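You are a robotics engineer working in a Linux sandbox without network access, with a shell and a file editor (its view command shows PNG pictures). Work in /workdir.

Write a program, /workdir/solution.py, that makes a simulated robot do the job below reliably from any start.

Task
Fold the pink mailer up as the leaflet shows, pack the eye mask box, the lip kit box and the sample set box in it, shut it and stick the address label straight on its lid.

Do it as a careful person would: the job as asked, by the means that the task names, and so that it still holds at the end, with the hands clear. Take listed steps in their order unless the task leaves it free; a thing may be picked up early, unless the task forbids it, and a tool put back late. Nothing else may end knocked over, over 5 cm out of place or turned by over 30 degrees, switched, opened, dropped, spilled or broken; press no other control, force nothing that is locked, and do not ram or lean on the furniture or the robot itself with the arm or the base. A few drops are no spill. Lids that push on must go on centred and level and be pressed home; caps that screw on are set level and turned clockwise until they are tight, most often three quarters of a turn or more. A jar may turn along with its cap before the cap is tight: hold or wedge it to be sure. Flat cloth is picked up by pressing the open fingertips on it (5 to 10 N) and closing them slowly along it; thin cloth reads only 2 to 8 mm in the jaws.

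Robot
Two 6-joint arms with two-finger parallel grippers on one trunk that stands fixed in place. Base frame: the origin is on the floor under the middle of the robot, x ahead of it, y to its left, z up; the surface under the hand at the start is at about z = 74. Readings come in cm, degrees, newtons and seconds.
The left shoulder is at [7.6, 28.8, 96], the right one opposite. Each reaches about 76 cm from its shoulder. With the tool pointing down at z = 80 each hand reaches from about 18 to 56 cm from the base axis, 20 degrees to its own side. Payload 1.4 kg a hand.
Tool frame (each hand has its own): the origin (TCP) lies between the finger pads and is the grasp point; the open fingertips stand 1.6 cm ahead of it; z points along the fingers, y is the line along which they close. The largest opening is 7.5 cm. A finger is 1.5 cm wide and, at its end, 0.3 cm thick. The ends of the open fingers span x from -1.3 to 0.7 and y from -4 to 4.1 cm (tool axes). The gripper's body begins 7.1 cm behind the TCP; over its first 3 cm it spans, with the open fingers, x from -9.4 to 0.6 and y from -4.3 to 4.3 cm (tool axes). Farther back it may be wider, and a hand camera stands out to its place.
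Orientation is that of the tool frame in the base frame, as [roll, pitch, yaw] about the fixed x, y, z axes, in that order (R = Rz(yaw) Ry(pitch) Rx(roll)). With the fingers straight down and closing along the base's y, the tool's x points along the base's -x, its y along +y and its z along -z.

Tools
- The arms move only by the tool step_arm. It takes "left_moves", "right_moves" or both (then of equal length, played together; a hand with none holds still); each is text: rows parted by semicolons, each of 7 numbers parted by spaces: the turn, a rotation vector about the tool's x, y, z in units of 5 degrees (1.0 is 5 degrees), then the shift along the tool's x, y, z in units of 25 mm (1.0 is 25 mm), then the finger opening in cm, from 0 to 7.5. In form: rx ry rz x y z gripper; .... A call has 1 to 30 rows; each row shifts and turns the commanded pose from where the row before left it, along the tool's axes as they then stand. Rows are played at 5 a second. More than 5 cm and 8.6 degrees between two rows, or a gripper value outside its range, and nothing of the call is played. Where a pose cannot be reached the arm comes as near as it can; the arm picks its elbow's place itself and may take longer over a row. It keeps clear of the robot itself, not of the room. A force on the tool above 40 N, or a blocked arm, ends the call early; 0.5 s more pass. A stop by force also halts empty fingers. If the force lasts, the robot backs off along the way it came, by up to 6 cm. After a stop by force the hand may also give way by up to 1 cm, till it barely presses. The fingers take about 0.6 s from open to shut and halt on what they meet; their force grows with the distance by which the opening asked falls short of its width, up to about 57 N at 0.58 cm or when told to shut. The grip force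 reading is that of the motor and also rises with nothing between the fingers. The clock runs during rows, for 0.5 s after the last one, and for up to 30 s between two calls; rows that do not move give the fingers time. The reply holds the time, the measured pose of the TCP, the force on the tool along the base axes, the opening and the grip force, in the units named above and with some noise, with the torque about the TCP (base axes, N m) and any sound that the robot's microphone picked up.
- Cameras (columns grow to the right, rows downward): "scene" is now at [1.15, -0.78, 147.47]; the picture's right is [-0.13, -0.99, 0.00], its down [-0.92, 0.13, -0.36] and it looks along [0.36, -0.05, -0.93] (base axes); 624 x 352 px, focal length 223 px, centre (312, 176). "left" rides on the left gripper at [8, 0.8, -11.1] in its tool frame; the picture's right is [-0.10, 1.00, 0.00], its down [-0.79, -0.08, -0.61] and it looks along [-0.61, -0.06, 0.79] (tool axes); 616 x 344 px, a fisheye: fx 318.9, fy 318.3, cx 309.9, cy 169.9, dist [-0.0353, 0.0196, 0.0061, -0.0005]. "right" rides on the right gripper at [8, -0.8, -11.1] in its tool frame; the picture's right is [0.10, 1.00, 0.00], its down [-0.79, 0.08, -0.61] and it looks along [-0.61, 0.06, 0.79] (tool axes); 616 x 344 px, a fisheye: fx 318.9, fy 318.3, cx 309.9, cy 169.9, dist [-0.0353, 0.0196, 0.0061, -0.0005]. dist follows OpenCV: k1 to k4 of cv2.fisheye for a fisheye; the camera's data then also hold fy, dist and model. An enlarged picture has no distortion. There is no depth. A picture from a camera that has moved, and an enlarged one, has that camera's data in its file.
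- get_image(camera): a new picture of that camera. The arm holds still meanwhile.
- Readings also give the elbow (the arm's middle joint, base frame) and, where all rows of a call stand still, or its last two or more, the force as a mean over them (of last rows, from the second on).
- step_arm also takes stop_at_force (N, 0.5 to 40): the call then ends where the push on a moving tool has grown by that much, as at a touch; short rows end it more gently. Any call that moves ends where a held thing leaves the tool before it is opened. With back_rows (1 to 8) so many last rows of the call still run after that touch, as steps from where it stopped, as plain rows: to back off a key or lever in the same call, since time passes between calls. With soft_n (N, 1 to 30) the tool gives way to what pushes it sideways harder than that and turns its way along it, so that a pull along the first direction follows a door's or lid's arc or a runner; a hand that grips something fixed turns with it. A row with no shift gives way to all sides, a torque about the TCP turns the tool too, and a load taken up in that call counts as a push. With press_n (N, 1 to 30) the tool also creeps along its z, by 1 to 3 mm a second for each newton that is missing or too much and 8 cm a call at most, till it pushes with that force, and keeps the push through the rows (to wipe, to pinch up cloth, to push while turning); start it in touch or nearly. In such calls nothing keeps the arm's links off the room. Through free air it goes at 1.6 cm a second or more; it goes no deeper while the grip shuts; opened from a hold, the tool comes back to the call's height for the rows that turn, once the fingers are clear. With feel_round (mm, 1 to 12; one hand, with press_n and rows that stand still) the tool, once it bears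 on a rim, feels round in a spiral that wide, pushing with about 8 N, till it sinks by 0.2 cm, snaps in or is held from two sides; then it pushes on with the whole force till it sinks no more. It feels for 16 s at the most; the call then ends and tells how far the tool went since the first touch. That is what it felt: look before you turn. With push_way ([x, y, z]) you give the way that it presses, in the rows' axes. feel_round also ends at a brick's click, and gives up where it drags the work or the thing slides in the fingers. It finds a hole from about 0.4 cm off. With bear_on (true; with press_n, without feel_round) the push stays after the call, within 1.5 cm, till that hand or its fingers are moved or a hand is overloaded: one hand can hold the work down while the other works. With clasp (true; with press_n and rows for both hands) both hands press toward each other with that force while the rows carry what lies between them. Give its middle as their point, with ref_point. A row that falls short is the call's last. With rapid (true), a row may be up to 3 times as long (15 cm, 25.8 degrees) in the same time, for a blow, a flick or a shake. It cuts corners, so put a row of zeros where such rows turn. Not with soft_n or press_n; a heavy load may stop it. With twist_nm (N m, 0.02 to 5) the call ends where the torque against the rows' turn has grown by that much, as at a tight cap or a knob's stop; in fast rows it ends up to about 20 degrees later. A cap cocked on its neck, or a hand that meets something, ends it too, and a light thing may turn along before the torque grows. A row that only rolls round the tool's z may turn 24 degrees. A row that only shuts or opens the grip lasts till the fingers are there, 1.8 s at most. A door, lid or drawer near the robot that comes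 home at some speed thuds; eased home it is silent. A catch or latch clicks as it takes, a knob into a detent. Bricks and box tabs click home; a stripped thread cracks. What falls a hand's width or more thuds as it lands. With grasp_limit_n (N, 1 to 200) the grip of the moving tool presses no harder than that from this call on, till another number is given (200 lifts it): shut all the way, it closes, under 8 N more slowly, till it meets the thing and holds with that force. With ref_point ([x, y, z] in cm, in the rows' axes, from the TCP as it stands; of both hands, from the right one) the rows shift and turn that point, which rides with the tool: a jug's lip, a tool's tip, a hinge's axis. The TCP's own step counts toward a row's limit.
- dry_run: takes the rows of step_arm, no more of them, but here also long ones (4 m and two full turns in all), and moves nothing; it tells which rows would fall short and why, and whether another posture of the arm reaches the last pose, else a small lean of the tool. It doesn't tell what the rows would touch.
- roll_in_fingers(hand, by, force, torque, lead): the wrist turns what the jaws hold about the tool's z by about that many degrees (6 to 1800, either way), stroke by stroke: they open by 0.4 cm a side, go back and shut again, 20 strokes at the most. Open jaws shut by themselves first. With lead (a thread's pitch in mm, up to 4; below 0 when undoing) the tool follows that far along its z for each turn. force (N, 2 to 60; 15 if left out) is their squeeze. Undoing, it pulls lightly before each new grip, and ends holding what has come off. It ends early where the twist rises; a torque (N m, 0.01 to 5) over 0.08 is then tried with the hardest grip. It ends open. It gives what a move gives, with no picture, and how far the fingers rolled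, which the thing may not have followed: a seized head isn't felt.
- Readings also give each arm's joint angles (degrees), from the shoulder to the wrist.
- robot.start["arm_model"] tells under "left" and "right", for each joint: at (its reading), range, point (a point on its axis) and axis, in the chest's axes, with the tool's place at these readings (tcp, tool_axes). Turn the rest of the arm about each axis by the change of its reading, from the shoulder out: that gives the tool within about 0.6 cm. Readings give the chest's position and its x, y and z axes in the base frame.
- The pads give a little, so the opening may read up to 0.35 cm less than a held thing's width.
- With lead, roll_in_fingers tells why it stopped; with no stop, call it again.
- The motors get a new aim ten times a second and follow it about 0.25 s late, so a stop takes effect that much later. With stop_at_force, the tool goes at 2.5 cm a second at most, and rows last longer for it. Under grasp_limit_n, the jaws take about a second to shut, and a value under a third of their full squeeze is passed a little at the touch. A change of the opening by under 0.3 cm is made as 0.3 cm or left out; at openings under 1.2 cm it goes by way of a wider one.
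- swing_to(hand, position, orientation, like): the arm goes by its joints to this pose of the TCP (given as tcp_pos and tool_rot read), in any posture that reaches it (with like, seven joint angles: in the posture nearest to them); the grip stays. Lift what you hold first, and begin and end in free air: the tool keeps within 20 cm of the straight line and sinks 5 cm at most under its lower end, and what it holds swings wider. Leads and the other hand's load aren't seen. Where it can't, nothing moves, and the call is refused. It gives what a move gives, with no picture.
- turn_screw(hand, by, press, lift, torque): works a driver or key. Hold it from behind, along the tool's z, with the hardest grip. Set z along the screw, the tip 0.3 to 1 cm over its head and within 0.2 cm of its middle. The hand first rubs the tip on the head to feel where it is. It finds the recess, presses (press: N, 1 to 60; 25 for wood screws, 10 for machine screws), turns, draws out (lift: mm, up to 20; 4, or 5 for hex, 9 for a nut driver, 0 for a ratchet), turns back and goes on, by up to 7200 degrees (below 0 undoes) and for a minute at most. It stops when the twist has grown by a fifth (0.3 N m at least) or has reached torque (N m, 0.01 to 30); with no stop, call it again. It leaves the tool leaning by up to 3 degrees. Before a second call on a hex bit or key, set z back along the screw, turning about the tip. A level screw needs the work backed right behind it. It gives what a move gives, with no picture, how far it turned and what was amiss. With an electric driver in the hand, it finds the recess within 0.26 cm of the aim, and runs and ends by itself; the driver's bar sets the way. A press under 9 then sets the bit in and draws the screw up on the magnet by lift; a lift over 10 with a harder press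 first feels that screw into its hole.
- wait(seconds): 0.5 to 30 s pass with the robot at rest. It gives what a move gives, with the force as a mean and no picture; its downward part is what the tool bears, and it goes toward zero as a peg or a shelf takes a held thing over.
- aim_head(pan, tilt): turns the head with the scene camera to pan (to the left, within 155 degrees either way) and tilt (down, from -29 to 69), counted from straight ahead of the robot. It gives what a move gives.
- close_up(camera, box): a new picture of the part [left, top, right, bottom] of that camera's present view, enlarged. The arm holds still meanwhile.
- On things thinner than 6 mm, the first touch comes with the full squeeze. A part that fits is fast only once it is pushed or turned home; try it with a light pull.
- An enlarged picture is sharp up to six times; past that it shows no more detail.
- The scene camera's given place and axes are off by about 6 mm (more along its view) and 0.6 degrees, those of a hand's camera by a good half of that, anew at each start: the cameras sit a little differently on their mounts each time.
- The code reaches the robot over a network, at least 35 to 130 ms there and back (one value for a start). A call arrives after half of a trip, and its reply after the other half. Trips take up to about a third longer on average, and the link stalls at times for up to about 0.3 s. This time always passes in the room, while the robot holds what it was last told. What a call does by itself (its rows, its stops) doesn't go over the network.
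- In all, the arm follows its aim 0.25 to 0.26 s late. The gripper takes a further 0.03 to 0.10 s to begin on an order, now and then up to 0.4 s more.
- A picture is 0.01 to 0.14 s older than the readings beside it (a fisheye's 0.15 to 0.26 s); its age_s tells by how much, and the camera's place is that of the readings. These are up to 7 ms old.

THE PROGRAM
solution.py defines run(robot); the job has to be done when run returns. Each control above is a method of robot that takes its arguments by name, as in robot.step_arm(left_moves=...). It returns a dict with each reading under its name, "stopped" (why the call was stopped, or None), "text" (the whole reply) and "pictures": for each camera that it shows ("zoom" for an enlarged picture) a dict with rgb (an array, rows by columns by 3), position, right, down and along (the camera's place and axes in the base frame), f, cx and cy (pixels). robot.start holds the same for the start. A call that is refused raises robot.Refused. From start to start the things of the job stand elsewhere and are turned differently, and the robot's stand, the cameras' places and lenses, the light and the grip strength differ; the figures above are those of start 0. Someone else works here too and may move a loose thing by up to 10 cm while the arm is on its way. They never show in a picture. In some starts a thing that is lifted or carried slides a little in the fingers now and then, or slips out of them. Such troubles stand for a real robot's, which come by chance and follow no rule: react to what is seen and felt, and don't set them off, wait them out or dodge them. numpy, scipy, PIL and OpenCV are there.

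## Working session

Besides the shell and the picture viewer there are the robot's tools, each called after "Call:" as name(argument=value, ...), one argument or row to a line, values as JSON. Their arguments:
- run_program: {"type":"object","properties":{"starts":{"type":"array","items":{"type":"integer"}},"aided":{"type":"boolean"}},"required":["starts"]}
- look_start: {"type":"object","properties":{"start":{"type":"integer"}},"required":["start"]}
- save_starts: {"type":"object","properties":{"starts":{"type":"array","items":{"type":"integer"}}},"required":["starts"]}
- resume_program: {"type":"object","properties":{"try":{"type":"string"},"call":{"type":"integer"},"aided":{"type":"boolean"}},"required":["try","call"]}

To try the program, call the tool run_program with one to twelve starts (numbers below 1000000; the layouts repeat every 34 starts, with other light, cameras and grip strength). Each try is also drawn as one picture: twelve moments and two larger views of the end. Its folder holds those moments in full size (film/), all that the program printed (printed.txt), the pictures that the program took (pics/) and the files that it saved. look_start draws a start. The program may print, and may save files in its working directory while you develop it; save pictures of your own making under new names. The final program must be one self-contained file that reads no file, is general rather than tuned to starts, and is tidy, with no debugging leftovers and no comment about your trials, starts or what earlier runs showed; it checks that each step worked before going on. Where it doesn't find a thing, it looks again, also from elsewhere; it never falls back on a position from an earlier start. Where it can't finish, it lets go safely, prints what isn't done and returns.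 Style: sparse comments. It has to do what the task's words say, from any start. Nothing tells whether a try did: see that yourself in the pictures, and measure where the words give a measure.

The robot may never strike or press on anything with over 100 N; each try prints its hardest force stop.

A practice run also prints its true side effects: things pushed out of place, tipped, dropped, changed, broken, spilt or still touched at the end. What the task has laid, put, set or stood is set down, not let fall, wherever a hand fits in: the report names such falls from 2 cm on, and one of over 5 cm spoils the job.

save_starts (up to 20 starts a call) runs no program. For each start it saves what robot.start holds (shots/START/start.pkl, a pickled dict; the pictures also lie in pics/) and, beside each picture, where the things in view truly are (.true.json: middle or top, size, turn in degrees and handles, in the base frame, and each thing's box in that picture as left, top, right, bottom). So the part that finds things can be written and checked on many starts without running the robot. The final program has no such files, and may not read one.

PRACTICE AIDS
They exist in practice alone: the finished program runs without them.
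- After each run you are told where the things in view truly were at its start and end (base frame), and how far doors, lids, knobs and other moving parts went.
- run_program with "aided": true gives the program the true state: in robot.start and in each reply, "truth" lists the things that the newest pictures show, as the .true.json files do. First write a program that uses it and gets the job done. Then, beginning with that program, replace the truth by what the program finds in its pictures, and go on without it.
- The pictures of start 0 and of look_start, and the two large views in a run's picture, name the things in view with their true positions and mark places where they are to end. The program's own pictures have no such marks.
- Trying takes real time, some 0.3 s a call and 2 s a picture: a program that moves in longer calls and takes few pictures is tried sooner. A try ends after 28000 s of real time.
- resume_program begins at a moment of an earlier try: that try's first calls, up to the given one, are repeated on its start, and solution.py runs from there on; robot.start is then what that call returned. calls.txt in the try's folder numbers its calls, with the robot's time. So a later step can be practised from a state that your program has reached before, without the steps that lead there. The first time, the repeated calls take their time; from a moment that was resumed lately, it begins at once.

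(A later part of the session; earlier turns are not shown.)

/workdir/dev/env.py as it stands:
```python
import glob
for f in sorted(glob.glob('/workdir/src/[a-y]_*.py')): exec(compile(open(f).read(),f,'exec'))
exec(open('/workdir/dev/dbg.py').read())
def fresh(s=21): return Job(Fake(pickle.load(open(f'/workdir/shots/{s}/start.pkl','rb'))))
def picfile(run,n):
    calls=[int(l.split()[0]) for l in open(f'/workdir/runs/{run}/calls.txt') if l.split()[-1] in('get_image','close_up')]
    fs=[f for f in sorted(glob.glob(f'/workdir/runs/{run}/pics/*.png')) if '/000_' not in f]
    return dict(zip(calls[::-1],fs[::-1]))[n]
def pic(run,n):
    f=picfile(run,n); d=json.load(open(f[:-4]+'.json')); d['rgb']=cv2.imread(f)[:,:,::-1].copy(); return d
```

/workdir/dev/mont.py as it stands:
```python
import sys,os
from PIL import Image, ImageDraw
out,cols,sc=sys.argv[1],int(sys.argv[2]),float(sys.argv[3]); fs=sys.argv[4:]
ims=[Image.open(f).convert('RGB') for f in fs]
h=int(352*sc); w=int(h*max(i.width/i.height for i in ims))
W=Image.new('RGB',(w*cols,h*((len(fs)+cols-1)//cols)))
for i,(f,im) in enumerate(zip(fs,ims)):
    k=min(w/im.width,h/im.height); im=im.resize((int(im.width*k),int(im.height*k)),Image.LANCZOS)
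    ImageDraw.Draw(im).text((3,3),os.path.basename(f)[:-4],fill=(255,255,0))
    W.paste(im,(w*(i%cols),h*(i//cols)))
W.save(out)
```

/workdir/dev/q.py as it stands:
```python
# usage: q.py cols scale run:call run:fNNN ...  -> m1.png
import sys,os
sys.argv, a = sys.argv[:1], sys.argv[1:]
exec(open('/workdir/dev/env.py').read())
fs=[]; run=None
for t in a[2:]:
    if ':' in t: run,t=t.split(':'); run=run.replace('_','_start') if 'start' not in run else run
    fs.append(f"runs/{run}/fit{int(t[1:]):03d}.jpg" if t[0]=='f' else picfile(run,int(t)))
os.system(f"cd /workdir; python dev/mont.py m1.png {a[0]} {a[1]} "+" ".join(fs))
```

Call:
run_program(
  starts=[112,113,114,115,116,117,118,119,120,121,122,123],
  aided=true,
)

```text
start 112: the program ran to its end; ended at 631 s after 304 calls; force stops 0; side effects: none; picture: runs/108_start112/film.png
truly, at the start (base frame, cm): pink mailer middle [34.0, 19.6, 74.1], turned -99.0 degrees; eye mask box middle [31.1, -13.4, 74.8], turned 109.0 degrees; pink mailer inside top [34.4, 19.5, 74.3], turned -99.0 degrees; lip kit box middle [32.4, -26.3, 74.8], turned -60.0 degrees; sample set box middle [54.7, -2.1, 74.8], turned 85.0 degrees; address label middle [34.7, 56.2, 81.5], turned -57.0 degrees; pink mailer left outer wall middle [35.8, 32.0, 74.1], turned to -0.0 degrees (shut 90.0, open 0.0); pink mailer left wall top middle [36.4, 35.4, 74.1], turned to 0.0 degrees (shut 90.0, open 0.0); pink mailer right inner wall middle [31.1, 0.4, 74.1], turned to 0.0 degrees (shut 90.0, open 0.0); pink mailer left inner wall middle [36.9, 38.8, 74.1], turned to 0.0 degrees (shut 90.0, open 0.0); pink mailer left back ear middle [44.5, 29.8, 74.1], turned to 0.0 degrees (shut 90.0, open 0.0); pink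 mailer left front ear middle [26.9, 32.4, 74.1], turned to -0.0 degrees (shut 90.0, open 0.0); pink mailer right wall top middle [31.6, 3.8, 74.1], turned to 0.0 degrees (shut 90.0, open 0.0); pink mailer right outer wall middle [32.1, 7.2, 74.1], turned to -0.0 degrees (shut 90.0, open 0.0); pink mailer back wall middle [43.0, 18.3, 74.1], turned to -0.0 degrees (shut 90.0, open 0.0); pink mailer right front ear middle [23.5, 9.4, 74.1], turned to -0.0 degrees (shut 90.0, open 0.0)
truly, at the end (base frame, cm): pink mailer middle [43.3, 6.8, 74.1], turned -83.0 degrees; address label middle [43.6, 5.0, 80.4], turned -82.0 degrees; label feeder middle [37.7, 58.1, 77.7], turned -57.0 degrees; pink mailer left wall top middle [42.1, 15.7, 80.5], turned to 83.6 degrees (shut 90.0, open 0.0); pink mailer left front ear middle [38.8, 15.3, 77.2], turned to 89.5 degrees (shut 90.0, open 0.0); pink mailer left outer wall middle [42.0, 16.0, 77.3], turned to 89.6 degrees (shut 90.0, open 0.0); pink mailer left inner wall middle [42.1, 15.3, 77.4], turned to 95.7 degrees (shut 90.0, open 0.0); pink mailer left lid wing middle [42.3, 14.4, 77.9], turned to 103.1 degrees (shut 90.0, open 0.0); mailer leaflet middle [63.2, 56.1, 87.3], turned -86.0 degrees
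truly, parts that move: pink mailer left outer wall turns from 90 (shut) to 0 (open) degrees: -0 at the start, -0 to 90.5 on the way, 89.6 at the end; pink mailer left wall top turns from 90 (shut) to 0 (open) degrees: 0 at the start, 0 to 98.2 on the way, 83.6 at the end; pink mailer right inner wall turns from 90 (shut) to 0 (open) degrees: 0 at the start, 0 to 108.1 on the way, 98.7 at the end; pink mailer left inner wall turns from 90 (shut) to 0 (open) degrees: 0 at the start, 0 to 109.9 on the way, 95.7 at the end; pink mailer left back ear turns from 90 (shut) to 0 (open) degrees: 0 at the start, -1.2 to 166.9 on the way, 89.6 at the end; pink mailer left front ear turns from 90 (shut) to 0 (open) degrees: -0 at the start, -0 to 157.3 on the way, 89.5 at the end; pink mailer right wall top turns from 90 (shut) to 0 (open) degrees: 0 at the start, 0 to 98.7 on the way, 80.6 at the end; pink mailer right outer wall turns from 90 (shut) to 0 (open) degrees: -0 at the start, -2 to 90.4 on the way, 89.6 at the end
DONE

start 113: the program ran to its end; ended at 720 s after 344 calls; force stops 0; side effects: none; picture: runs/108_start113/film.png
truly, at the start (base frame, cm): pink mailer middle [31.9, 8.5, 74.1], turned -102.0 degrees; eye mask box middle [34.5, -26.3, 74.8], turned 163.0 degrees; pink mailer inside top [32.3, 8.5, 74.3], turned -102.0 degrees; lip kit box middle [38.7, -14.8, 74.8], turned -117.0 degrees; sample set box middle [58.4, -19.6, 74.8], turned -55.0 degrees; address label middle [25.1, 46.1, 81.5], turned -114.0 degrees; pink mailer right wall top middle [28.5, -7.1, 74.1], turned to 0.0 degrees (shut 90.0, open 0.0); pink mailer right inner wall middle [27.8, -10.4, 74.1], turned to 0.0 degrees (shut 90.0, open 0.0); pink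 mailer right outer wall middle [29.3, -3.7, 74.1], turned to -0.0 degrees (shut 90.0, open 0.0); pink mailer right back ear middle [38.2, -4.7, 74.1], turned to 0.0 degrees (shut 90.0, open 0.0); pink mailer left front ear middle [25.6, 21.8, 74.1], turned to -0.0 degrees (shut 90.0, open 0.0); pink mailer right front ear middle [20.7, -0.9, 74.1], turned to -0.0 degrees (shut 90.0, open 0.0); pink mailer left outer wall middle [34.5, 20.8, 74.1], turned to -0.0 degrees (shut 90.0, open 0.0); pink mailer front wall middle [23.1, 10.4, 74.1], turned to 0.0 degrees (shut 90.0, open 0.0); pink mailer left wall top middle [35.3, 24.2, 74.1], turned to 0.0 degrees (shut 90.0, open 0.0); pink mailer right lid wing middle [47.3, -5.5, 74.1], turned to 0.0 degrees (shut 90.0, open 0.0)
truly, at the end (base frame, cm): pink mailer middle [46.3, -0.4, 74.1], turned -100.0 degrees; address label middle [45.6, -2.4, 80.4], turned -99.0 degrees; label feeder middle [28.4, 44.6, 77.7], turned -114.0 degrees; mailer leaflet middle [56.1, 46.1, 87.3], turned -93.0 degrees; pink mailer right wall top middle [44.7, -9.3, 80.5], turned to 82.1 degrees (shut 90.0, open 0.0)
truly, parts that move: pink mailer right wall top turns from 90 (shut) to 0 (open) degrees: 0 at the start, 0 to 99.3 on the way, 82.1 at the end; pink mailer right inner wall turns from 90 (shut) to 0 (open) degrees: 0 at the start, 0 to 99.8 on the way, 97.2 at the end; pink mailer right outer wall turns from 90 (shut) to 0 (open) degrees: -0 at the start, -2.3 to 90.4 on the way, 89.6 at the end; pink mailer right back ear turns from 90 (shut) to 0 (open) degrees: 0 at the start, -0.8 to 144.9 on the way, 89.5 at the end; pink mailer left front ear turns from 90 (shut) to 0 (open) degrees: -0 at the start, -0 to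 145.9 on the way, 89.9 at the end; pink mailer right front ear turns from 90 (shut) to 0 (open) degrees: -0 at the start, -0 to 172 on the way, 89.5 at the end; pink mailer left outer wall turns from 90 (shut) to 0 (open) degrees: -0 at the start, -0 to 90.6 on the way, 90.3 at the end; pink mailer front wall turns from 90 (shut) to 0 (open) degrees: 0 at the start, 0 to 89.5 on the way, 89.4 at the end
DONE

start 114: the program ran to its end; ended at 763 s after 390 calls; force stops 2, the hardest at 40 N; side effects: none; picture: runs/108_start114/film.png
truly, at the start (base frame, cm): pink mailer middle [38.6, 5.5, 74.1], turned -127.0 degrees; eye mask box middle [31.8, -35.0, 74.8], turned -57.0 degrees; pink mailer inside top [38.9, 5.2, 74.3], turned -127.0 degrees; lip kit box middle [45.5, -26.2, 74.8], turned 126.0 degrees; sample set box middle [32.3, -23.3, 74.8], turned -89.0 degrees; address label middle [23.8, 45.1, 81.5], turned -78.0 degrees; pink mailer front wall middle [31.4, 10.9, 74.1], turned to 0.0 degrees (shut 90.0, open 0.0); pink mailer left front ear middle [38.4, 20.1, 74.1], turned to -0.0 degrees (shut 90.0, open 0.0); pink mailer right front ear middle [24.5, 1.6, 74.1], turned to -0.0 degrees (shut 90.0, open 0.0); pink mailer left outer wall middle [46.1, 15.5, 74.1], turned to -0.0 degrees (shut 90.0, open 0.0); pink mailer right outer wall middle [31.1, -4.5, 74.1], turned to -0.0 degrees (shut 90.0, open 0.0); pink mailer left wall top middle [48.2, 18.3, 74.1], turned to 0.0 degrees (shut 90.0, open 0.0); pink mailer back wall middle [45.8, 0.0, 74.1], turned to -0.0 degrees (shut 90.0, open 0.0); pink mailer right inner wall middle [26.9, -10.0, 74.1], turned to 0.0 degrees (shut 90.0, open 0.0); pink mailer right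 wall top middle [29.0, -7.3, 74.1], turned to 0.0 degrees (shut 90.0, open 0.0); pink mailer right back ear middle [38.7, -9.2, 74.1], turned to 0.0 degrees (shut 90.0, open 0.0)
truly, at the end (base frame, cm): pink mailer middle [47.3, 0.5, 74.1], turned -96.0 degrees; address label middle [46.8, -1.3, 80.4], turned -97.0 degrees; label feeder middle [27.5, 46.3, 77.7], turned -74.0 degrees; mailer leaflet middle [53.8, 51.1, 87.3], turned -88.0 degrees; pink mailer right wall top middle [46.3, -8.5, 80.5], turned to 81.7 degrees (shut 90.0, open 0.0)
truly, parts that move: pink mailer front wall turns from 90 (shut) to 0 (open) degrees: 0 at the start, 0 to 89.5 on the way, 89.3 at the end; pink mailer left front ear turns from 90 (shut) to 0 (open) degrees: -0 at the start, -0 to 153.4 on the way, 90.6 at the end; pink mailer right front ear turns from 90 (shut) to 0 (open) degrees: -0 at the start, -0 to 172 on the way, 89.6 at the end; pink mailer left outer wall turns from 90 (shut) to 0 (open) degrees: -0 at the start, -0 to 90.5 on the way, 90.4 at the end; pink mailer right outer wall turns from 90 (shut) to 0 (open) degrees: -0 at the start, -0 to 90.4 on the way, 89.6 at the end; pink mailer left wall top turns from 90 (shut) to 0 (open) degrees: 0 at the start, 0 to 98.8 on the way, 82.6 at the end; pink mailer back wall turns from 90 (shut) to 0 (open) degrees: -0 at the start, -1.1 to 137.6 on the way, 91.1 at the end; pink mailer right inner wall turns from 90 (shut) to 0 (open) degrees: 0 at the start, 0 to 104.7 on the way, 97.6 at the end
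DONE

start 115: the program ran to its end; ended at 649 s after 310 calls; force stops 0; side effects: none; picture: runs/108_start115/film.png
truly, at the start (base frame, cm): pink mailer middle [41.2, 1.5, 74.1], turned -96.0 degrees; eye mask box middle [37.9, -34.9, 74.8], turned 92.0 degrees; pink mailer inside top [41.6, 1.4, 74.3], turned -96.0 degrees; lip kit box middle [46.6, -30.1, 74.8], turned 76.0 degrees; sample set box middle [55.6, -30.6, 74.8], turned -32.0 degrees; address label middle [40.5, 35.6, 81.5], turned -91.0 degrees; label feeder middle [44.1, 35.5, 77.7], turned -91.0 degrees; pink mailer left inner wall middle [43.2, 20.8, 74.1], turned to 0.0 degrees (shut 90.0, open 0.0); mailer leaflet middle [62.1, 40.5, 87.3], turned -89.0 degrees; pink mailer left wall top middle [42.9, 17.4, 74.1], turned to 0.0 degrees (shut 90.0, open 0.0); pink mailer left front ear middle [33.5, 14.0, 74.1], turned to -0.0 degrees (shut 90.0, open 0.0); pink mailer left outer wall middle [42.5, 13.9, 74.1], turned to -0.0 degrees (shut 90.0, open 0.0); pink mailer right inner wall middle [39.1, -17.8, 74.1], turned to 0.0 degrees (shut 90.0, open 0.0)
truly, at the end (base frame, cm): pink mailer middle [42.5, 6.0, 74.1], turned -80.0 degrees; address label middle [42.7, 4.4, 80.4], turned -80.0 degrees; label feeder middle [44.0, 35.5, 77.7], turned -91.0 degrees; pink mailer left wall top middle [40.9, 14.8, 80.5], turned to 83.2 degrees (shut 90.0, open 0.0); pink mailer left outer wall middle [40.9, 15.2, 77.3], turned to 89.6 degrees (shut 90.0, open 0.0); pink mailer left inner wall middle [41.0, 14.5, 77.4], turned to 96.1 degrees (shut 90.0, open 0.0); pink mailer left lid wing middle [41.2, 13.5, 77.9], turned to 103.1 degrees (shut 90.0, open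 0.0); mailer leaflet middle [62.1, 40.5, 87.3], turned -89.0 degrees
truly, parts that move: pink mailer left inner wall turns from 90 (shut) to 0 (open) degrees: 0 at the start, 0 to 100.8 on the way, 96.1 at the end; pink mailer left wall top turns from 90 (shut) to 0 (open) degrees: 0 at the start, 0 to 99.1 on the way, 83.2 at the end; pink mailer left front ear turns from 90 (shut) to 0 (open) degrees: -0 at the start, -0 to 143.1 on the way, 89.5 at the end; pink mailer left outer wall turns from 90 (shut) to 0 (open) degrees: -0 at the start, -0 to 90.4 on the way, 89.6 at the end; pink mailer right inner wall turns from 90 (shut) to 0 (open) degrees: 0 at the start, 0 to 106.4 on the way, 97.3 at the end; pink mailer front wall turns from 90 (shut) to 0 (open) degrees: 0 at the start, 0 to 90.1 on the way, 89.4 at the end; pink mailer right front ear turns from 90 (shut) to 0 (open) degrees: -0 at the start, -0 to 172 on the way, 89.5 at the end; pink mailer right outer wall turns from 90 (shut) to 0 (open) degrees: -0 at the start, -0.1 to 90.4 on the way, 89.6 at the end
DONE

start 116: the program ran to its end; ended at 665 s after 306 calls; force stops 0; side effects: none; picture: runs/108_start116/film.png
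truly, at the start (base frame, cm): pink mailer middle [36.2, 5.7, 74.1], turned -109.0 degrees; eye mask box middle [32.4, -28.8, 74.8], turned -92.0 degrees; pink mailer inside top [36.6, 5.6, 74.3], turned -109.0 degrees; lip kit box middle [55.9, -35.5, 74.8], turned -119.0 degrees; sample set box middle [47.4, -22.1, 74.8], turned 94.0 degrees; address label middle [45.2, 46.8, 81.5], turned -76.0 degrees; pink mailer front wall middle [27.7, 8.7, 74.1], turned to 0.0 degrees (shut 90.0, open 0.0); pink mailer left front ear middle [31.6, 19.7, 74.1], turned to -0.0 degrees (shut 90.0, open 0.0); pink mailer left outer wall middle [40.3, 17.5, 74.1], turned to -0.0 degrees (shut 90.0, open 0.0); pink mailer right inner wall middle [29.7, -12.6, 74.1], turned to 0.0 degrees (shut 90.0, open 0.0); pink mailer right wall top middle [30.9, -9.3, 74.1], turned to 0.0 degrees (shut 90.0, open 0.0); pink mailer left wall top middle [41.5, 20.8, 74.1], turned to 0.0 degrees (shut 90.0, open 0.0); pink mailer right outer wall middle [32.0, -6.1, 74.1], turned to -0.0 degrees (shut 90.0, open 0.0); pink mailer left inner wall middle [42.6, 24.0, 74.1], turned to 0.0 degrees (shut 90.0, open 0.0); pink mailer right front ear middle [23.9, -2.3, 74.1], turned to -0.0 degrees (shut 90.0, open 0.0); pink mailer back wall middle [44.7, 2.7, 74.1], turned to -0.0 degrees (shut 90.0, open 0.0)
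truly, at the end (base frame, cm): pink mailer middle [43.5, 6.5, 74.1], turned -79.0 degrees; address label middle [45.4, 5.2, 80.5], turned -79.0 degrees; label feeder middle [48.7, 47.6, 77.7], turned -76.0 degrees; pink mailer left wall top middle [41.9, 15.3, 80.5], turned to 83.9 degrees (shut 90.0, open 0.0); pink mailer left outer wall middle [41.8, 15.7, 77.3], turned to 89.6 degrees (shut 90.0, open 0.0); pink mailer left inner wall middle [41.9, 15.0, 77.4], turned to 95.4 degrees (shut 90.0, open 0.0); pink mailer left lid wing middle [42.2, 14.0, 77.9], turned to 103.1 degrees (shut 90.0, open 0.0)
truly, parts that move: pink mailer front wall turns from 90 (shut) to 0 (open) degrees: 0 at the start, 0 to 89.5 on the way, 89.3 at the end; pink mailer left front ear turns from 90 (shut) to 0 (open) degrees: -0 at the start, -0 to 148.1 on the way, 89.5 at the end; pink mailer left outer wall turns from 90 (shut) to 0 (open) degrees: -0 at the start, -0 to 90.4 on the way, 89.6 at the end; pink mailer right inner wall turns from 90 (shut) to 0 (open) degrees: 0 at the start, 0 to 104.7 on the way, 98.1 at the end; pink mailer right wall top turns from 90 (shut) to 0 (open) degrees: 0 at the start, 0 to 99.3 on the way, 81.1 at the end; pink mailer left wall top turns from 90 (shut) to 0 (open) degrees: 0 at the start, 0 to 98.5 on the way, 83.9 at the end; pink mailer right outer wall turns from 90 (shut) to 0 (open) degrees: -0 at the start, -3.8 to 90.4 on the way, 89.6 at the end; pink mailer left inner wall turns from 90 (shut) to 0 (open) degrees: 0 at the start, 0 to 103.4 on the way, 95.4 at the end
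DONE

start 117: the program ran to its end; ended at 648 s after 309 calls; force stops 0; side effects: none; picture: runs/108_start117/film.png
truly, at the start (base frame, cm): pink mailer middle [35.6, 5.3, 74.1], turned -76.0 degrees; eye mask box middle [36.7, -26.2, 74.8], turned -53.0 degrees; pink mailer inside top [36.0, 5.4, 74.3], turned -76.0 degrees; lip kit box middle [51.4, -26.2, 74.8], turned 109.0 degrees; sample set box middle [55.5, -15.7, 74.8], turned 99.0 degrees; address label middle [33.4, 37.5, 81.5], turned -75.0 degrees; pink mailer right inner wall middle [40.2, -13.6, 74.1], turned to 0.0 degrees (shut 90.0, open 0.0); pink mailer right wall top middle [39.4, -10.2, 74.1], turned to 0.0 degrees (shut 90.0, open 0.0); pink mailer right front ear middle [29.7, -8.1, 74.1], turned to -0.0 degrees (shut 90.0, open 0.0); pink mailer right outer wall middle [38.6, -6.8, 74.1], turned to -0.0 degrees (shut 90.0, open 0.0); pink mailer front wall middle [26.9, 3.2, 74.1], turned to 0.0 degrees (shut 90.0, open 0.0); pink mailer left front ear middle [24.2, 14.5, 74.1], turned to -0.0 degrees (shut 90.0, open 0.0); pink mailer left outer wall middle [32.7, 17.5, 74.1], turned to -0.0 degrees (shut 90.0, open 0.0); pink mailer right back ear middle [47.1, -3.9, 74.1], turned to 0.0 degrees (shut 90.0, open 0.0); pink mailer left wall top middle [31.8, 20.8, 74.1], turned to 0.0 degrees (shut 90.0, open 0.0); pink mailer left inner wall middle [31.0, 24.2, 74.1], turned to 0.0 degrees (shut 90.0, open 0.0)
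truly, at the end (base frame, cm): pink mailer middle [43.3, 6.1, 74.1], turned -81.0 degrees; address label middle [43.6, 4.1, 80.4], turned -81.0 degrees; label feeder middle [36.8, 38.4, 77.7], turned -75.0 degrees; pink mailer left wall top middle [41.9, 15.0, 80.5], turned to 83.8 degrees (shut 90.0, open 0.0); pink mailer left front ear middle [38.7, 14.5, 77.2], turned to 89.5 degrees (shut 90.0, open 0.0); pink mailer left outer wall middle [41.9, 15.4, 77.3], turned to 89.6 degrees (shut 90.0, open 0.0); pink mailer left inner wall middle [42.0, 14.7, 77.4], turned to 95.5 degrees (shut 90.0, open 0.0); pink mailer left lid wing middle [42.2, 13.7, 77.9], turned to 103.1 degrees (shut 90.0, open 0.0); mailer leaflet middle [65.0, 45.2, 87.3], turned -90.0 degrees
truly, parts that move: pink mailer right inner wall turns from 90 (shut) to 0 (open) degrees: 0 at the start, 0 to 109 on the way, 98.8 at the end; pink mailer right wall top turns from 90 (shut) to 0 (open) degrees: 0 at the start, 0 to 99.1 on the way, 80.5 at the end; pink mailer right front ear turns from 90 (shut) to 0 (open) degrees: -0 at the start, -0 to 172 on the way, 89.5 at the end; pink mailer right outer wall turns from 90 (shut) to 0 (open) degrees: -0 at the start, -2 to 90.4 on the way, 89.6 at the end; pink mailer front wall turns from 90 (shut) to 0 (open) degrees: 0 at the start, 0 to 89.5 on the way, 89.3 at the end; pink mailer left front ear turns from 90 (shut) to 0 (open) degrees: -0 at the start, -0 to 152.2 on the way, 89.5 at the end; pink mailer left outer wall turns from 90 (shut) to 0 (open) degrees: -0 at the start, -0 to 90.4 on the way, 89.6 at the end; pink mailer right back ear turns from 90 (shut) to 0 (open) degrees: 0 at the start, -0.9 to 146.8 on the way, 89.5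 at the end
DONE

start 118: the program ran to its end; ended at 628 s after 307 calls; force stops 1, the hardest at 40 N; side effects: none; picture: runs/108_start118/film.png
truly, at the start (base frame, cm): pink mailer middle [38.5, 1.8, 74.1], turned -108.0 degrees; eye mask box middle [42.0, -28.5, 74.8], turned 6.0 degrees; pink mailer inside top [38.8, 1.6, 74.3], turned -108.0 degrees; lip kit box middle [43.9, -38.6, 74.8], turned -135.0 degrees; sample set box middle [62.3, -21.2, 74.8], turned -142.0 degrees; address label middle [33.3, 36.9, 81.5], turned -114.0 degrees; pink mailer front wall middle [29.9, 4.6, 74.1], turned to 0.0 degrees (shut 90.0, open 0.0); pink mailer right inner wall middle [32.3, -16.7, 74.1], turned to 0.0 degrees (shut 90.0, open 0.0); pink mailer right wall top middle [33.4, -13.4, 74.1], turned to 0.0 degrees (shut 90.0, open 0.0); pink mailer left front ear middle [33.7, 15.6, 74.1], turned to -0.0 degrees (shut 90.0, open 0.0); pink mailer right outer wall middle [34.5, -10.1, 74.1], turned to -0.0 degrees (shut 90.0, open 0.0); pink mailer right front ear middle [26.3, -6.5, 74.1], turned to -0.0 degrees (shut 90.0, open 0.0); pink mailer right back ear middle [43.2, -12.1, 74.1], turned to 0.0 degrees (shut 90.0, open 0.0); pink mailer left outer wall middle [42.4, 13.6, 74.1], turned to -0.0 degrees (shut 90.0, open 0.0); pink mailer left wall top middle [43.5, 16.9, 74.1], turned to 0.0 degrees (shut 90.0, open 0.0); pink mailer left inner wall middle [44.6, 20.2, 74.1], turned to 0.0 degrees (shut 90.0, open 0.0)
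truly, at the end (base frame, cm): pink mailer middle [47.2, 0.7, 74.1], turned -97.0 degrees; address label middle [46.8, -1.3, 80.4], turned -96.0 degrees; label feeder middle [36.6, 35.5, 77.7], turned -114.0 degrees; pink mailer right wall top middle [46.2, -8.2, 80.5], turned to 82.1 degrees (shut 90.0, open 0.0); pink mailer right front ear middle [42.9, -7.8, 77.2], turned to 89.5 degrees (shut 90.0, open 0.0)
truly, parts that move: pink mailer front wall turns from 90 (shut) to 0 (open) degrees: 0 at the start, 0 to 89.4 on the way, 89.4 at the end; pink mailer right inner wall turns from 90 (shut) to 0 (open) degrees: 0 at the start, -0.1 to 103.8 on the way, 97.2 at the end; pink mailer right wall top turns from 90 (shut) to 0 (open) degrees: 0 at the start, 0 to 99.1 on the way, 82.1 at the end; pink mailer left front ear turns from 90 (shut) to 0 (open) degrees: -0 at the start, -0 to 146.8 on the way, 89.5 at the end; pink mailer right outer wall turns from 90 (shut) to 0 (open) degrees: -0 at the start, -2.6 to 90.4 on the way, 89.6 at the end; pink mailer right front ear turns from 90 (shut) to 0 (open) degrees: -0 at the start, -0 to 172 on the way, 89.5 at the end; pink mailer right back ear turns from 90 (shut) to 0 (open) degrees: 0 at the start, -0.4 to 153 on the way, 89.5 at the end; pink mailer left outer wall turns from 90 (shut) to 0 (open) degrees: -0 at the start, -0 to 90.4 on the way, 89.6 at the end
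DONE

start 119: the program ran to its end; ended at 711 s after 316 calls; force stops 0; side effects: none; picture: runs/108_start119/film.png
truly, at the start (base frame, cm): pink mailer middle [41.2, 6.6, 74.1], turned -66.0 degrees; eye mask box middle [37.4, -18.9, 74.8], turned 92.0 degrees; pink mailer inside top [41.6, 6.8, 74.3], turned -66.0 degrees; lip kit box middle [61.9, -13.1, 74.8], turned -64.0 degrees; sample set box middle [59.3, -24.1, 74.8], turned 10.0 degrees; address label middle [39.7, 45.8, 81.5], turned -56.0 degrees; pink mailer left front ear middle [28.4, 13.7, 74.1], turned to -0.0 degrees (shut 90.0, open 0.0); pink mailer left outer wall middle [36.2, 18.0, 74.1], turned to -0.0 degrees (shut 90.0, open 0.0); pink mailer left wall top middle [34.8, 21.2, 74.1], turned to 0.0 degrees (shut 90.0, open 0.0); pink mailer front wall middle [33.0, 3.0, 74.1], turned to 0.0 degrees (shut 90.0, open 0.0); pink mailer right front ear middle [37.7, -7.6, 74.1], turned to -0.0 degrees (shut 90.0, open 0.0); pink mailer left inner wall middle [33.4, 24.4, 74.1], turned to 0.0 degrees (shut 90.0, open 0.0); pink mailer left back ear middle [44.7, 20.8, 74.1], turned to 0.0 degrees (shut 90.0, open 0.0); pink mailer back wall middle [49.5, 10.2, 74.1], turned to -0.0 degrees (shut 90.0, open 0.0); pink mailer right outer wall middle [46.2, -4.9, 74.1], turned to -0.0 degrees (shut 90.0, open 0.0); pink mailer right wall top middle [47.6, -8.0, 74.1], turned to 0.0 degrees (shut 90.0, open 0.0)
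truly, at the end (base frame, cm): address label middle [42.4, 4.9, 80.4], turned -82.0 degrees; label feeder middle [42.7, 47.8, 77.7], turned -56.0 degrees; pink mailer left wall top middle [40.9, 15.5, 80.5], turned to 84.5 degrees (shut 90.0, open 0.0); pink mailer left outer wall middle [40.9, 15.8, 77.3], turned to 89.6 degrees (shut 90.0, open 0.0); pink mailer left inner wall middle [41.0, 15.1, 77.4], turned to 94.8 degrees (shut 90.0, open 0.0); pink mailer left lid wing middle [41.2, 14.2, 77.9], turned to 103.1 degrees (shut 90.0, open 0.0)
truly, parts that move: pink mailer left front ear turns from 90 (shut) to 0 (open) degrees: -0 at the start, -0 to 148 on the way, 89.5 at the end; pink mailer left outer wall turns from 90 (shut) to 0 (open) degrees: -0 at the start, -0 to 90.4 on the way, 89.6 at the end; pink mailer left wall top turns from 90 (shut) to 0 (open) degrees: 0 at the start, 0 to 99.4 on the way, 84.5 at the end; pink mailer front wall turns from 90 (shut) to 0 (open) degrees: 0 at the start, 0 to 89.5 on the way, 89.4 at the end; pink mailer right front ear turns from 90 (shut) to 0 (open) degrees: -0 at the start, -0 to 172 on the way, 89.5 at the end; pink mailer left inner wall turns from 90 (shut) to 0 (open) degrees: 0 at the start, 0 to 103.7 on the way, 94.8 at the end; pink mailer left back ear turns from 90 (shut) to 0 (open) degrees: 0 at the start, -0.2 to 158 on the way, 89.5 at the end; pink mailer back wall turns from 90 (shut) to 0 (open) degrees: -0 at the start, -1.1 to 137 on the way, 90.8 at the end
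DONE

start 120: the program ran to its end; ended at 592 s after 289 calls; force stops 0; side effects: none; picture: runs/108_start120/film.png
truly, at the start (base frame, cm): pink mailer middle [34.5, -5.0, 74.1], turned -96.0 degrees; eye mask box middle [49.4, -32.0, 74.8], turned 175.0 degrees; pink mailer inside top [34.9, -5.0, 74.3], turned -96.0 degrees; lip kit box middle [35.8, -50.4, 74.8], turned 131.0 degrees; sample set box middle [28.0, -38.1, 74.8], turned 145.0 degrees; address label middle [29.2, 32.2, 81.5], turned -53.0 degrees; pink mailer left front ear middle [26.7, 7.4, 74.1], turned to -0.0 degrees (shut 90.0, open 0.0); pink mailer front wall middle [25.5, -4.1, 74.1], turned to 0.0 degrees (shut 90.0, open 0.0); pink mailer left outer wall middle [35.7, 7.5, 74.1], turned to -0.0 degrees (shut 90.0, open 0.0); pink mailer left wall top middle [36.0, 10.9, 74.1], turned to 0.0 degrees (shut 90.0, open 0.0); pink mailer right inner wall middle [32.6, -24.3, 74.1], turned to 0.0 degrees (shut 90.0, open 0.0); pink mailer left inner wall middle [36.3, 14.3, 74.1], turned to 0.0 degrees (shut 90.0, open 0.0); pink mailer right wall top middle [32.9, -20.9, 74.1], turned to 0.0 degrees (shut 90.0, open 0.0); pink mailer left back ear middle [44.5, 5.7, 74.1], turned to 0.0 degrees (shut 90.0, open 0.0); pink mailer right front ear middle [24.5, -15.7, 74.1], turned to -0.0 degrees (shut 90.0, open 0.0); pink mailer back wall middle [43.5, -5.9, 74.1], turned to -0.0 degrees (shut 90.0, open 0.0)
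truly, at the end (base frame, cm): pink mailer middle [43.0, 6.7, 74.1], turned -83.0 degrees; address label middle [43.2, 4.7, 80.4], turned -83.0 degrees; label feeder middle [32.0, 34.3, 77.7], turned -53.0 degrees; mailer leaflet middle [56.6, 35.1, 87.3], turned -78.0 degrees; pink mailer left wall top middle [41.9, 15.6, 80.5], turned to 83.4 degrees (shut 90.0, open 0.0); pink mailer left front ear middle [38.7, 15.2, 77.2], turned to 89.5 degrees (shut 90.0, open 0.0); pink mailer left outer wall middle [41.9, 16.0, 77.3], turned to 89.6 degrees (shut 90.0, open 0.0); pink mailer left inner wall middle [42.0, 15.2, 77.4], turned to 96.0 degrees (shut 90.0, open 0.0); pink mailer left lid wing middle [42.2, 14.3, 77.9], turned to 103.2 degrees (shut 90.0, open 0.0)
truly, parts that move: pink mailer left front ear turns from 90 (shut) to 0 (open) degrees: -0 at the start, -0 to 147.5 on the way, 89.5 at the end; pink mailer front wall turns from 90 (shut) to 0 (open) degrees: 0 at the start, 0 to 89.5 on the way, 89.4 at the end; pink mailer left outer wall turns from 90 (shut) to 0 (open) degrees: -0 at the start, -0 to 90.4 on the way, 89.6 at the end; pink mailer left wall top turns from 90 (shut) to 0 (open) degrees: 0 at the start, 0 to 97 on the way, 83.4 at the end; pink mailer right inner wall turns from 90 (shut) to 0 (open) degrees: 0 at the start, 0 to 107.5 on the way, 98.5 at the end; pink mailer left inner wall turns from 90 (shut) to 0 (open) degrees: 0 at the start, 0 to 102.1 on the way, 96 at the end; pink mailer right wall top turns from 90 (shut) to 0 (open) degrees: 0 at the start, -0.1 to 99.4 on the way, 80.8 at the end; pink mailer left back ear turns from 90 (shut) to 0 (open) degrees: 0 at the start, -0.2 to 167.4 on the way, 89.5 at the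 end
DONE

start 121: the program ran to its end; ended at 618 s after 305 calls; force stops 0; side effects: none; picture: runs/108_start121/film.png
truly, at the start (base frame, cm): pink mailer middle [42.2, 10.4, 74.1], turned -98.0 degrees; eye mask box middle [54.5, -14.0, 74.8], turned 94.0 degrees; pink mailer inside top [42.6, 10.3, 74.3], turned -98.0 degrees; lip kit box middle [43.0, -39.3, 74.8], turned 141.0 degrees; sample set box middle [35.3, -22.7, 74.8], turned -170.0 degrees; address label middle [39.0, 46.6, 81.5], turned -83.0 degrees; pink mailer front wall middle [33.3, 11.7, 74.1], turned to 0.0 degrees (shut 90.0, open 0.0); pink mailer left front ear middle [35.1, 23.2, 74.1], turned to -0.0 degrees (shut 90.0, open 0.0); pink mailer right front ear middle [31.7, 0.2, 74.1], turned to -0.0 degrees (shut 90.0, open 0.0); pink mailer left outer wall middle [44.1, 22.7, 74.1], turned to -0.0 degrees (shut 90.0, open 0.0); pink mailer right outer wall middle [40.4, -2.0, 74.1], turned to -0.0 degrees (shut 90.0, open 0.0); pink mailer right inner wall middle [39.4, -8.8, 74.1], turned to 0.0 degrees (shut 90.0, open 0.0); pink mailer left wall top middle [44.6, 26.2, 74.1], turned to 0.0 degrees (shut 90.0, open 0.0); pink mailer right wall top middle [39.9, -5.4, 74.1], turned to 0.0 degrees (shut 90.0, open 0.0); pink mailer back wall middle [51.2, 9.0, 74.1], turned to -0.0 degrees (shut 90.0, open 0.0); pink mailer left inner wall middle [45.1, 29.6, 74.1], turned to 0.0 degrees (shut 90.0, open 0.0)
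truly, at the end (base frame, cm): address label middle [43.8, 4.5, 80.4], turned -80.0 degrees; label feeder middle [42.5, 47.0, 77.7], turned -83.0 degrees; pink mailer left wall top middle [41.8, 15.3, 80.5], turned to 86.5 degrees (shut 90.0, open 0.0); pink mailer left front ear middle [38.6, 14.7, 77.2], turned to 89.5 degrees (shut 90.0, open 0.0); pink mailer left outer wall middle [41.8, 15.7, 77.3], turned to 89.6 degrees (shut 90.0, open 0.0); pink mailer left inner wall middle [41.9, 14.9, 77.4], turned to 92.8 degrees (shut 90.0, open 0.0); mailer leaflet middle [61.1, 45.1, 87.3], turned -92.0 degrees; pink mailer left lid wing middle [42.1, 14.0, 77.9], turned to 103.1 degrees (shut 90.0, open 0.0)
truly, parts that move: pink mailer front wall turns from 90 (shut) to 0 (open) degrees: 0 at the start, 0 to 89.5 on the way, 89.3 at the end; pink mailer left front ear turns from 90 (shut) to 0 (open) degrees: -0 at the start, -0 to 159 on the way, 89.5 at the end; pink mailer right front ear turns from 90 (shut) to 0 (open) degrees: -0 at the start, -0 to 172 on the way, 89.5 at the end; pink mailer left outer wall turns from 90 (shut) to 0 (open) degrees: -0 at the start, -0 to 90.4 on the way, 89.6 at the end; pink mailer right outer wall turns from 90 (shut) to 0 (open) degrees: -0 at the start, -5 to 90.4 on the way, 89.6 at the end; pink mailer right inner wall turns from 90 (shut) to 0 (open) degrees: 0 at the start, 0 to 108.8 on the way, 98.5 at the end; pink mailer left wall top turns from 90 (shut) to 0 (open) degrees: 0 at the start, 0 to 98.9 on the way, 86.5 at the end; pink mailer right wall top turns from 90 (shut) to 0 (open) degrees: 0 at the start, 0 to 98.5 on the way, 80.7 at the end
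DONE

start 122: the program ran to its end; ended at 651 s after 327 calls; force stops 0; side effects: none; picture: runs/108_start122/film.png
truly, at the start (base frame, cm): pink mailer middle [41.3, 9.6, 74.1], turned -104.0 degrees; eye mask box middle [49.4, -19.9, 74.8], turned -33.0 degrees; pink mailer inside top [41.7, 9.5, 74.3], turned -104.0 degrees; lip kit box middle [38.2, -42.9, 74.8], turned -147.0 degrees; sample set box middle [53.9, -28.7, 74.8], turned 179.0 degrees; address label middle [47.1, 39.1, 81.5], turned -87.0 degrees; pink mailer front wall middle [32.6, 11.8, 74.1], turned to 0.0 degrees (shut 90.0, open 0.0); pink mailer right front ear middle [29.8, 0.5, 74.1], turned to -0.0 degrees (shut 90.0, open 0.0); pink mailer right outer wall middle [38.3, -2.5, 74.1], turned to -0.0 degrees (shut 90.0, open 0.0); pink mailer left front ear middle [35.5, 23.1, 74.1], turned to -0.0 degrees (shut 90.0, open 0.0); pink mailer right wall top middle [37.4, -5.9, 74.1], turned to 0.0 degrees (shut 90.0, open 0.0); pink mailer left outer wall middle [44.3, 21.8, 74.1], turned to -0.0 degrees (shut 90.0, open 0.0); pink mailer back wall middle [50.1, 7.4, 74.1], turned to -0.0 degrees (shut 90.0, open 0.0); pink mailer right inner wall middle [36.6, -9.2, 74.1], turned to 0.0 degrees (shut 90.0, open 0.0); pink mailer right back ear middle [47.1, -3.8, 74.1], turned to 0.0 degrees (shut 90.0, open 0.0); pink mailer left wall top middle [45.2, 25.1, 74.1], turned to 0.0 degrees (shut 90.0, open 0.0)
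truly, at the end (base frame, cm): pink mailer middle [43.4, 6.7, 74.1], turned -81.0 degrees; address label middle [43.8, 4.9, 80.4], turned -80.0 degrees; label feeder middle [50.6, 39.2, 77.7], turned -87.0 degrees; pink mailer left wall top middle [42.1, 15.6, 80.5], turned to 83.3 degrees (shut 90.0, open 0.0); pink mailer left outer wall middle [42.0, 15.9, 77.3], turned to 89.6 degrees (shut 90.0, open 0.0); pink mailer left inner wall middle [42.1, 15.2, 77.4], turned to 96.0 degrees (shut 90.0, open 0.0); pink mailer left lid wing middle [42.3, 14.3, 77.9], turned to 103.1 degrees (shut 90.0, open 0.0)
truly, parts that move: pink mailer front wall turns from 90 (shut) to 0 (open) degrees: 0 at the start, 0 to 89.5 on the way, 89.3 at the end; pink mailer right front ear turns from 90 (shut) to 0 (open) degrees: -0 at the start, -0 to 172 on the way, 89.5 at the end; pink mailer right outer wall turns from 90 (shut) to 0 (open) degrees: -0 at the start, -1 to 90.4 on the way, 89.6 at the end; pink mailer left front ear turns from 90 (shut) to 0 (open) degrees: -0 at the start, -0 to 146.4 on the way, 89.5 at the end; pink mailer right wall top turns from 90 (shut) to 0 (open) degrees: 0 at the start, 0 to 99.3 on the way, 83.6 at the end; pink mailer left outer wall turns from 90 (shut) to 0 (open) degrees: -0 at the start, -0 to 90.4 on the way, 89.6 at the end; pink mailer back wall turns from 90 (shut) to 0 (open) degrees: -0 at the start, -1.1 to 136.7 on the way, 91.1 at the end; pink mailer right inner wall turns from 90 (shut) to 0 (open) degrees: 0 at the start, 0 to 104 on the way, 95.7 at the end
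DONE

start 123: the program ran to its end; ended at 662 s after 330 calls; force stops 0; side effects: none; picture: runs/108_start123/film.png
truly, at the start (base frame, cm): pink mailer middle [40.5, -7.6, 74.1], turned -91.0 degrees; eye mask box middle [44.8, -42.8, 74.8], turned -47.0 degrees; pink mailer inside top [40.9, -7.6, 74.3], turned -91.0 degrees; lip kit box middle [52.1, -28.2, 74.8], turned -44.0 degrees; sample set box middle [62.6, -27.4, 74.8], turned -10.0 degrees; address label middle [47.4, 30.6, 81.5], turned -76.0 degrees; pink mailer left front ear middle [31.9, 4.2, 74.1], turned to -0.0 degrees (shut 90.0, open 0.0); pink mailer left outer wall middle [40.8, 4.9, 74.1], turned to -0.0 degrees (shut 90.0, open 0.0); pink mailer left wall top middle [40.9, 8.4, 74.1], turned to 0.0 degrees (shut 90.0, open 0.0); pink mailer front wall middle [31.5, -7.4, 74.1], turned to -0.0 degrees (shut 90.0, open 0.0); pink mailer left inner wall middle [41.0, 11.8, 74.1], turned to 0.0 degrees (shut 90.0, open 0.0); pink mailer left back ear middle [49.7, 3.8, 74.1], turned to 0.0 degrees (shut 90.0, open 0.0); pink mailer right front ear middle [31.3, -19.0, 74.1], turned to -0.0 degrees (shut 90.0, open 0.0); pink mailer back wall middle [49.6, -7.8, 74.1], turned to -0.0 degrees (shut 90.0, open 0.0); pink mailer right outer wall middle [40.2, -20.1, 74.1], turned to -0.0 degrees (shut 90.0, open 0.0); pink mailer left lid wing middle [58.8, 2.4, 74.1], turned to 0.0 degrees (shut 90.0, open 0.0)
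truly, at the end (base frame, cm): pink mailer middle [43.6, 6.5, 74.1], turned -80.0 degrees; address label middle [43.9, 4.7, 80.4], turned -80.0 degrees; label feeder middle [50.9, 31.5, 77.7], turned -76.0 degrees; pink mailer left wall top middle [42.0, 15.4, 80.5], turned to 88.6 degrees (shut 90.0, open 0.0); pink mailer left outer wall middle [42.0, 15.7, 77.3], turned to 89.6 degrees (shut 90.0, open 0.0); pink mailer left inner wall middle [42.1, 15.0, 77.4], turned to 90.8 degrees (shut 90.0, open 0.0); pink mailer left lid wing middle [42.4, 14.1, 77.9], turned to 103.1 degrees (shut 90.0, open 0.0)
truly, parts that move: pink mailer left front ear turns from 90 (shut) to 0 (open) degrees: -0 at the start, -0 to 142.7 on the way, 89.5 at the end; pink mailer left outer wall turns from 90 (shut) to 0 (open) degrees: -0 at the start, -0 to 90.4 on the way, 89.6 at the end; pink mailer left wall top turns from 90 (shut) to 0 (open) degrees: 0 at the start, 0 to 99.4 on the way, 88.6 at the end; pink mailer front wall turns from 90 (shut) to 0 (open) degrees: -0 at the start, -0 to 91.1 on the way, 89.3 at the end; pink mailer left inner wall turns from 90 (shut) to 0 (open) degrees: 0 at the start, 0 to 110.3 on the way, 90.8 at the end; pink mailer left back ear turns from 90 (shut) to 0 (open) degrees: 0 at the start, 0 to 156.3 on the way, 89.5 at the end; pink mailer right front ear turns from 90 (shut) to 0 (open) degrees: -0 at the start, -0 to 172 on the way, 89.5 at the end; pink mailer back wall turns from 90 (shut) to 0 (open) degrees: -0 at the start, -1.3 to 137.5 on the way, 91 at the end
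DONE
```

```bash
cd /workdir && cat > dev/sum.sh <<'P'
#!/bin/bash
cd /workdir
for f in runs/$1_*/log.txt; do
b=$(grep -E "^   lid [0-9]" $f | tail -1| grep -oE "(wingR|lid|tuck)=[0-9.]+" | tr '\n' ' '); u=$(grep "left over sample" $f | cut -c29-50)
echo "$(dirname $f | cut -d/ -f2) $b top $u n:$(grep -c scooped $f)/$(grep -c '   front ' $f)/$(grep -c clamped $f)/$(grep -c squeezed $f)/$(grep -c '   wing ' $f)/$(grep -c '   rim ' $f)"; grep -E "NOTE" $f | grep -vE "held thing left|click|sound" | cut -c1-170; done
P
chmod +x dev/sum.sh; dev/sum.sh 108; sed -n '/STEP stick/,$p' runs/108_start116/log.txt | cut -c1-220
```

```text
108_start112 lid=91.4 tuck=88.2 wingR=103.3  top 0.85 [-1.57  2.76  0.8 n:1/2/1/3/2/2
   NOTE 127 left hand out of reach, approached as far as the arm can: row 7 (row 7: the arm would meet the robot's body; short by 0.9 cm and 0.0 degrees)
108_start113 lid=91.2 tuck=88.4 wingR=103.3  top 1.0 [-1.77  2.16  0.82 n:3/2/1/3/2/2
108_start114 lid=91.2 tuck=88.4 wingR=103.3  top 1.0 [-1.69  1.89  0.84 n:3/2/1/2/2/2
   NOTE 55 stopped in row 5 (right hand): the force on the tool passed its limit at 40 N (the readings are from after the stop); the commanded pose is now the measured on
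   NOTE 74 stopped in row 5 (right hand): the force on the tool passed its limit at 40 N (the readings are from after the stop); the commanded pose is now the measured on
108_start115 lid=91.3 tuck=88.3 wingR=103.3  top 0.9 [-1.74  2.04  0.84 n:1/2/1/2/2/2
108_start116 lid=91.3 tuck=88.3 wingR=103.3  top 1.0 [-1.76  2.21  0.79 n:2/2/1/2/2/2
108_start117 lid=91.2 tuck=88.4 wingR=103.3  top 0.91 [-1.63  2.2   0.7 n:1/2/1/3/2/2
108_start118 lid=91.1 tuck=88.5 wingR=103.3  top 1.0 [-1.74  2.67  0.86 n:1/2/1/3/2/2
   NOTE 31 right hand out of reach, approached as far as the arm can: row 1 (row 1: the arm can't take that pose from this posture; short by 0.0 cm and 5.0 degrees)
   NOTE 62 stopped in row 4 (right hand): the force on the tool passed its limit at 40 N (the readings are from after the stop); the commanded pose is now the measured on
108_start119 lid=91.4 tuck=88.2 wingR=103.3  top 1.0 [-1.87  1.92  0.84 n:1/2/1/2/2/2
108_start120 lid=91.4 tuck=88.1 wingR=103.3  top 1.0 [-1.69  2.14  0.84 n:1/2/1/2/2/2
   NOTE 117 left hand out of reach, approached as far as the arm can: row 7 (row 7: the arm would meet the robot's body; short by 0.5 cm and 0.0 degrees)
108_start121 lid=91.1 tuck=88.5 wingR=103.3  top 0.95 [-1.82  2.15  0.8 n:1/2/1/3/2/2
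108_start122 lid=91.3 tuck=88.3 wingR=103.3  top 1.0 [-2.1   1.84  0.83 n:2/2/2/2/2/2
   NOTE 157 left hand out of reach, approached as far as the arm can: row 7 (row 7: the arm would meet the robot's body; short by 0.8 cm and 0.0 degrees)
108_start123 lid=91.3 tuck=88.3 wingR=103.3  top 0.97 [-1.35  2.31  0.8 n:1/2/1/4/2/2
STEP stick_label
   find address label 0.98
   plan 4.0 (40, 0, 1) [43.32  6.46] -80
   LABEL 280 [44.44 46.57 82.29] -76.5 share 1.0 [([45.2, 46.8, 81.5], -76.0, 0)]
   LABEL 282 [44.42 46.82 82.31] -76.4 share 0.98 [([45.2, 46.8, 81.5], -76.0, 0)]
   PEEK 284 under M=([43.7,6.7,74.1],-80.0,0) back=91 earBL=89.5 earFL=89.5 front~=91 innerL=95.4 lid=91.3 outerL=89.6 topL=83.9 wingL=103.2
   LABEL 287 [44.42 46.82 82.31] -76.4 share 0.0 [([45.7, 46.9, 88.9], -76.0, 47)]
   LOOK 288 (43.3,6.5,-80) moved [-0. -0.] -0 share 0.53/94 err [-0.39 -0.25] -0 z0.0 tilt0  | earBL=89.5 front~=91
   LABEL 292 [43.48  4.36 86.77] -81.2 share 0.62 off [ 0.34 -1.56  0.57] [ 0.34 -1.55  0.31 -2.   -4.21] [([45.3, 4.7, 85.1], -80.0, 45)]
   box [-0.28 -0.12 -0.  ] 0.6524841397840362
   LABEL 295 [44.52  4.88 85.21] -76.9 share 0.62 off [0.2  0.23 0.06] [0.2  0.24 0.2  3.12 2.32] [([46.1, 5.3, 83.9], -78.0, 44)]
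   box [-0.28 -0.13 -0.  ] 0.832492092203708
   SEE 298 laid M=([43.6,6.5,74.1],-79.0,0) back=90.9 earBR=89.5 earFR=89.5 front=89.4 innerR=98.1 lid=91.4 outerR=89.6 topR=81.1 tuck=88.2 wingR=103.3
   LOOK 305 (43.1,6.2,-79) moved [-0.2 -0.2] 1 share 0.57/101 err [-0.43 -0.27] -0 z0.0 tilt0 lid=95 | back~=91 earBL=89.5 front~=90
   LABEL 306 [43.42  4.77 80.58] -79.4 share 0.64 off [-0.5  -0.03 -0.  ] [-0.5  -0.03 -0.   -0.32  0.  ] [([45.4, 5.2, 80.5], -79.0, 2)]
SAVED stick_label call 306 t None
DONE
```

```bash
cd /workdir && python dev/q.py 2 1.25 108_116:284 287 f292 f295 298 f306
```

```text
(no output)
```

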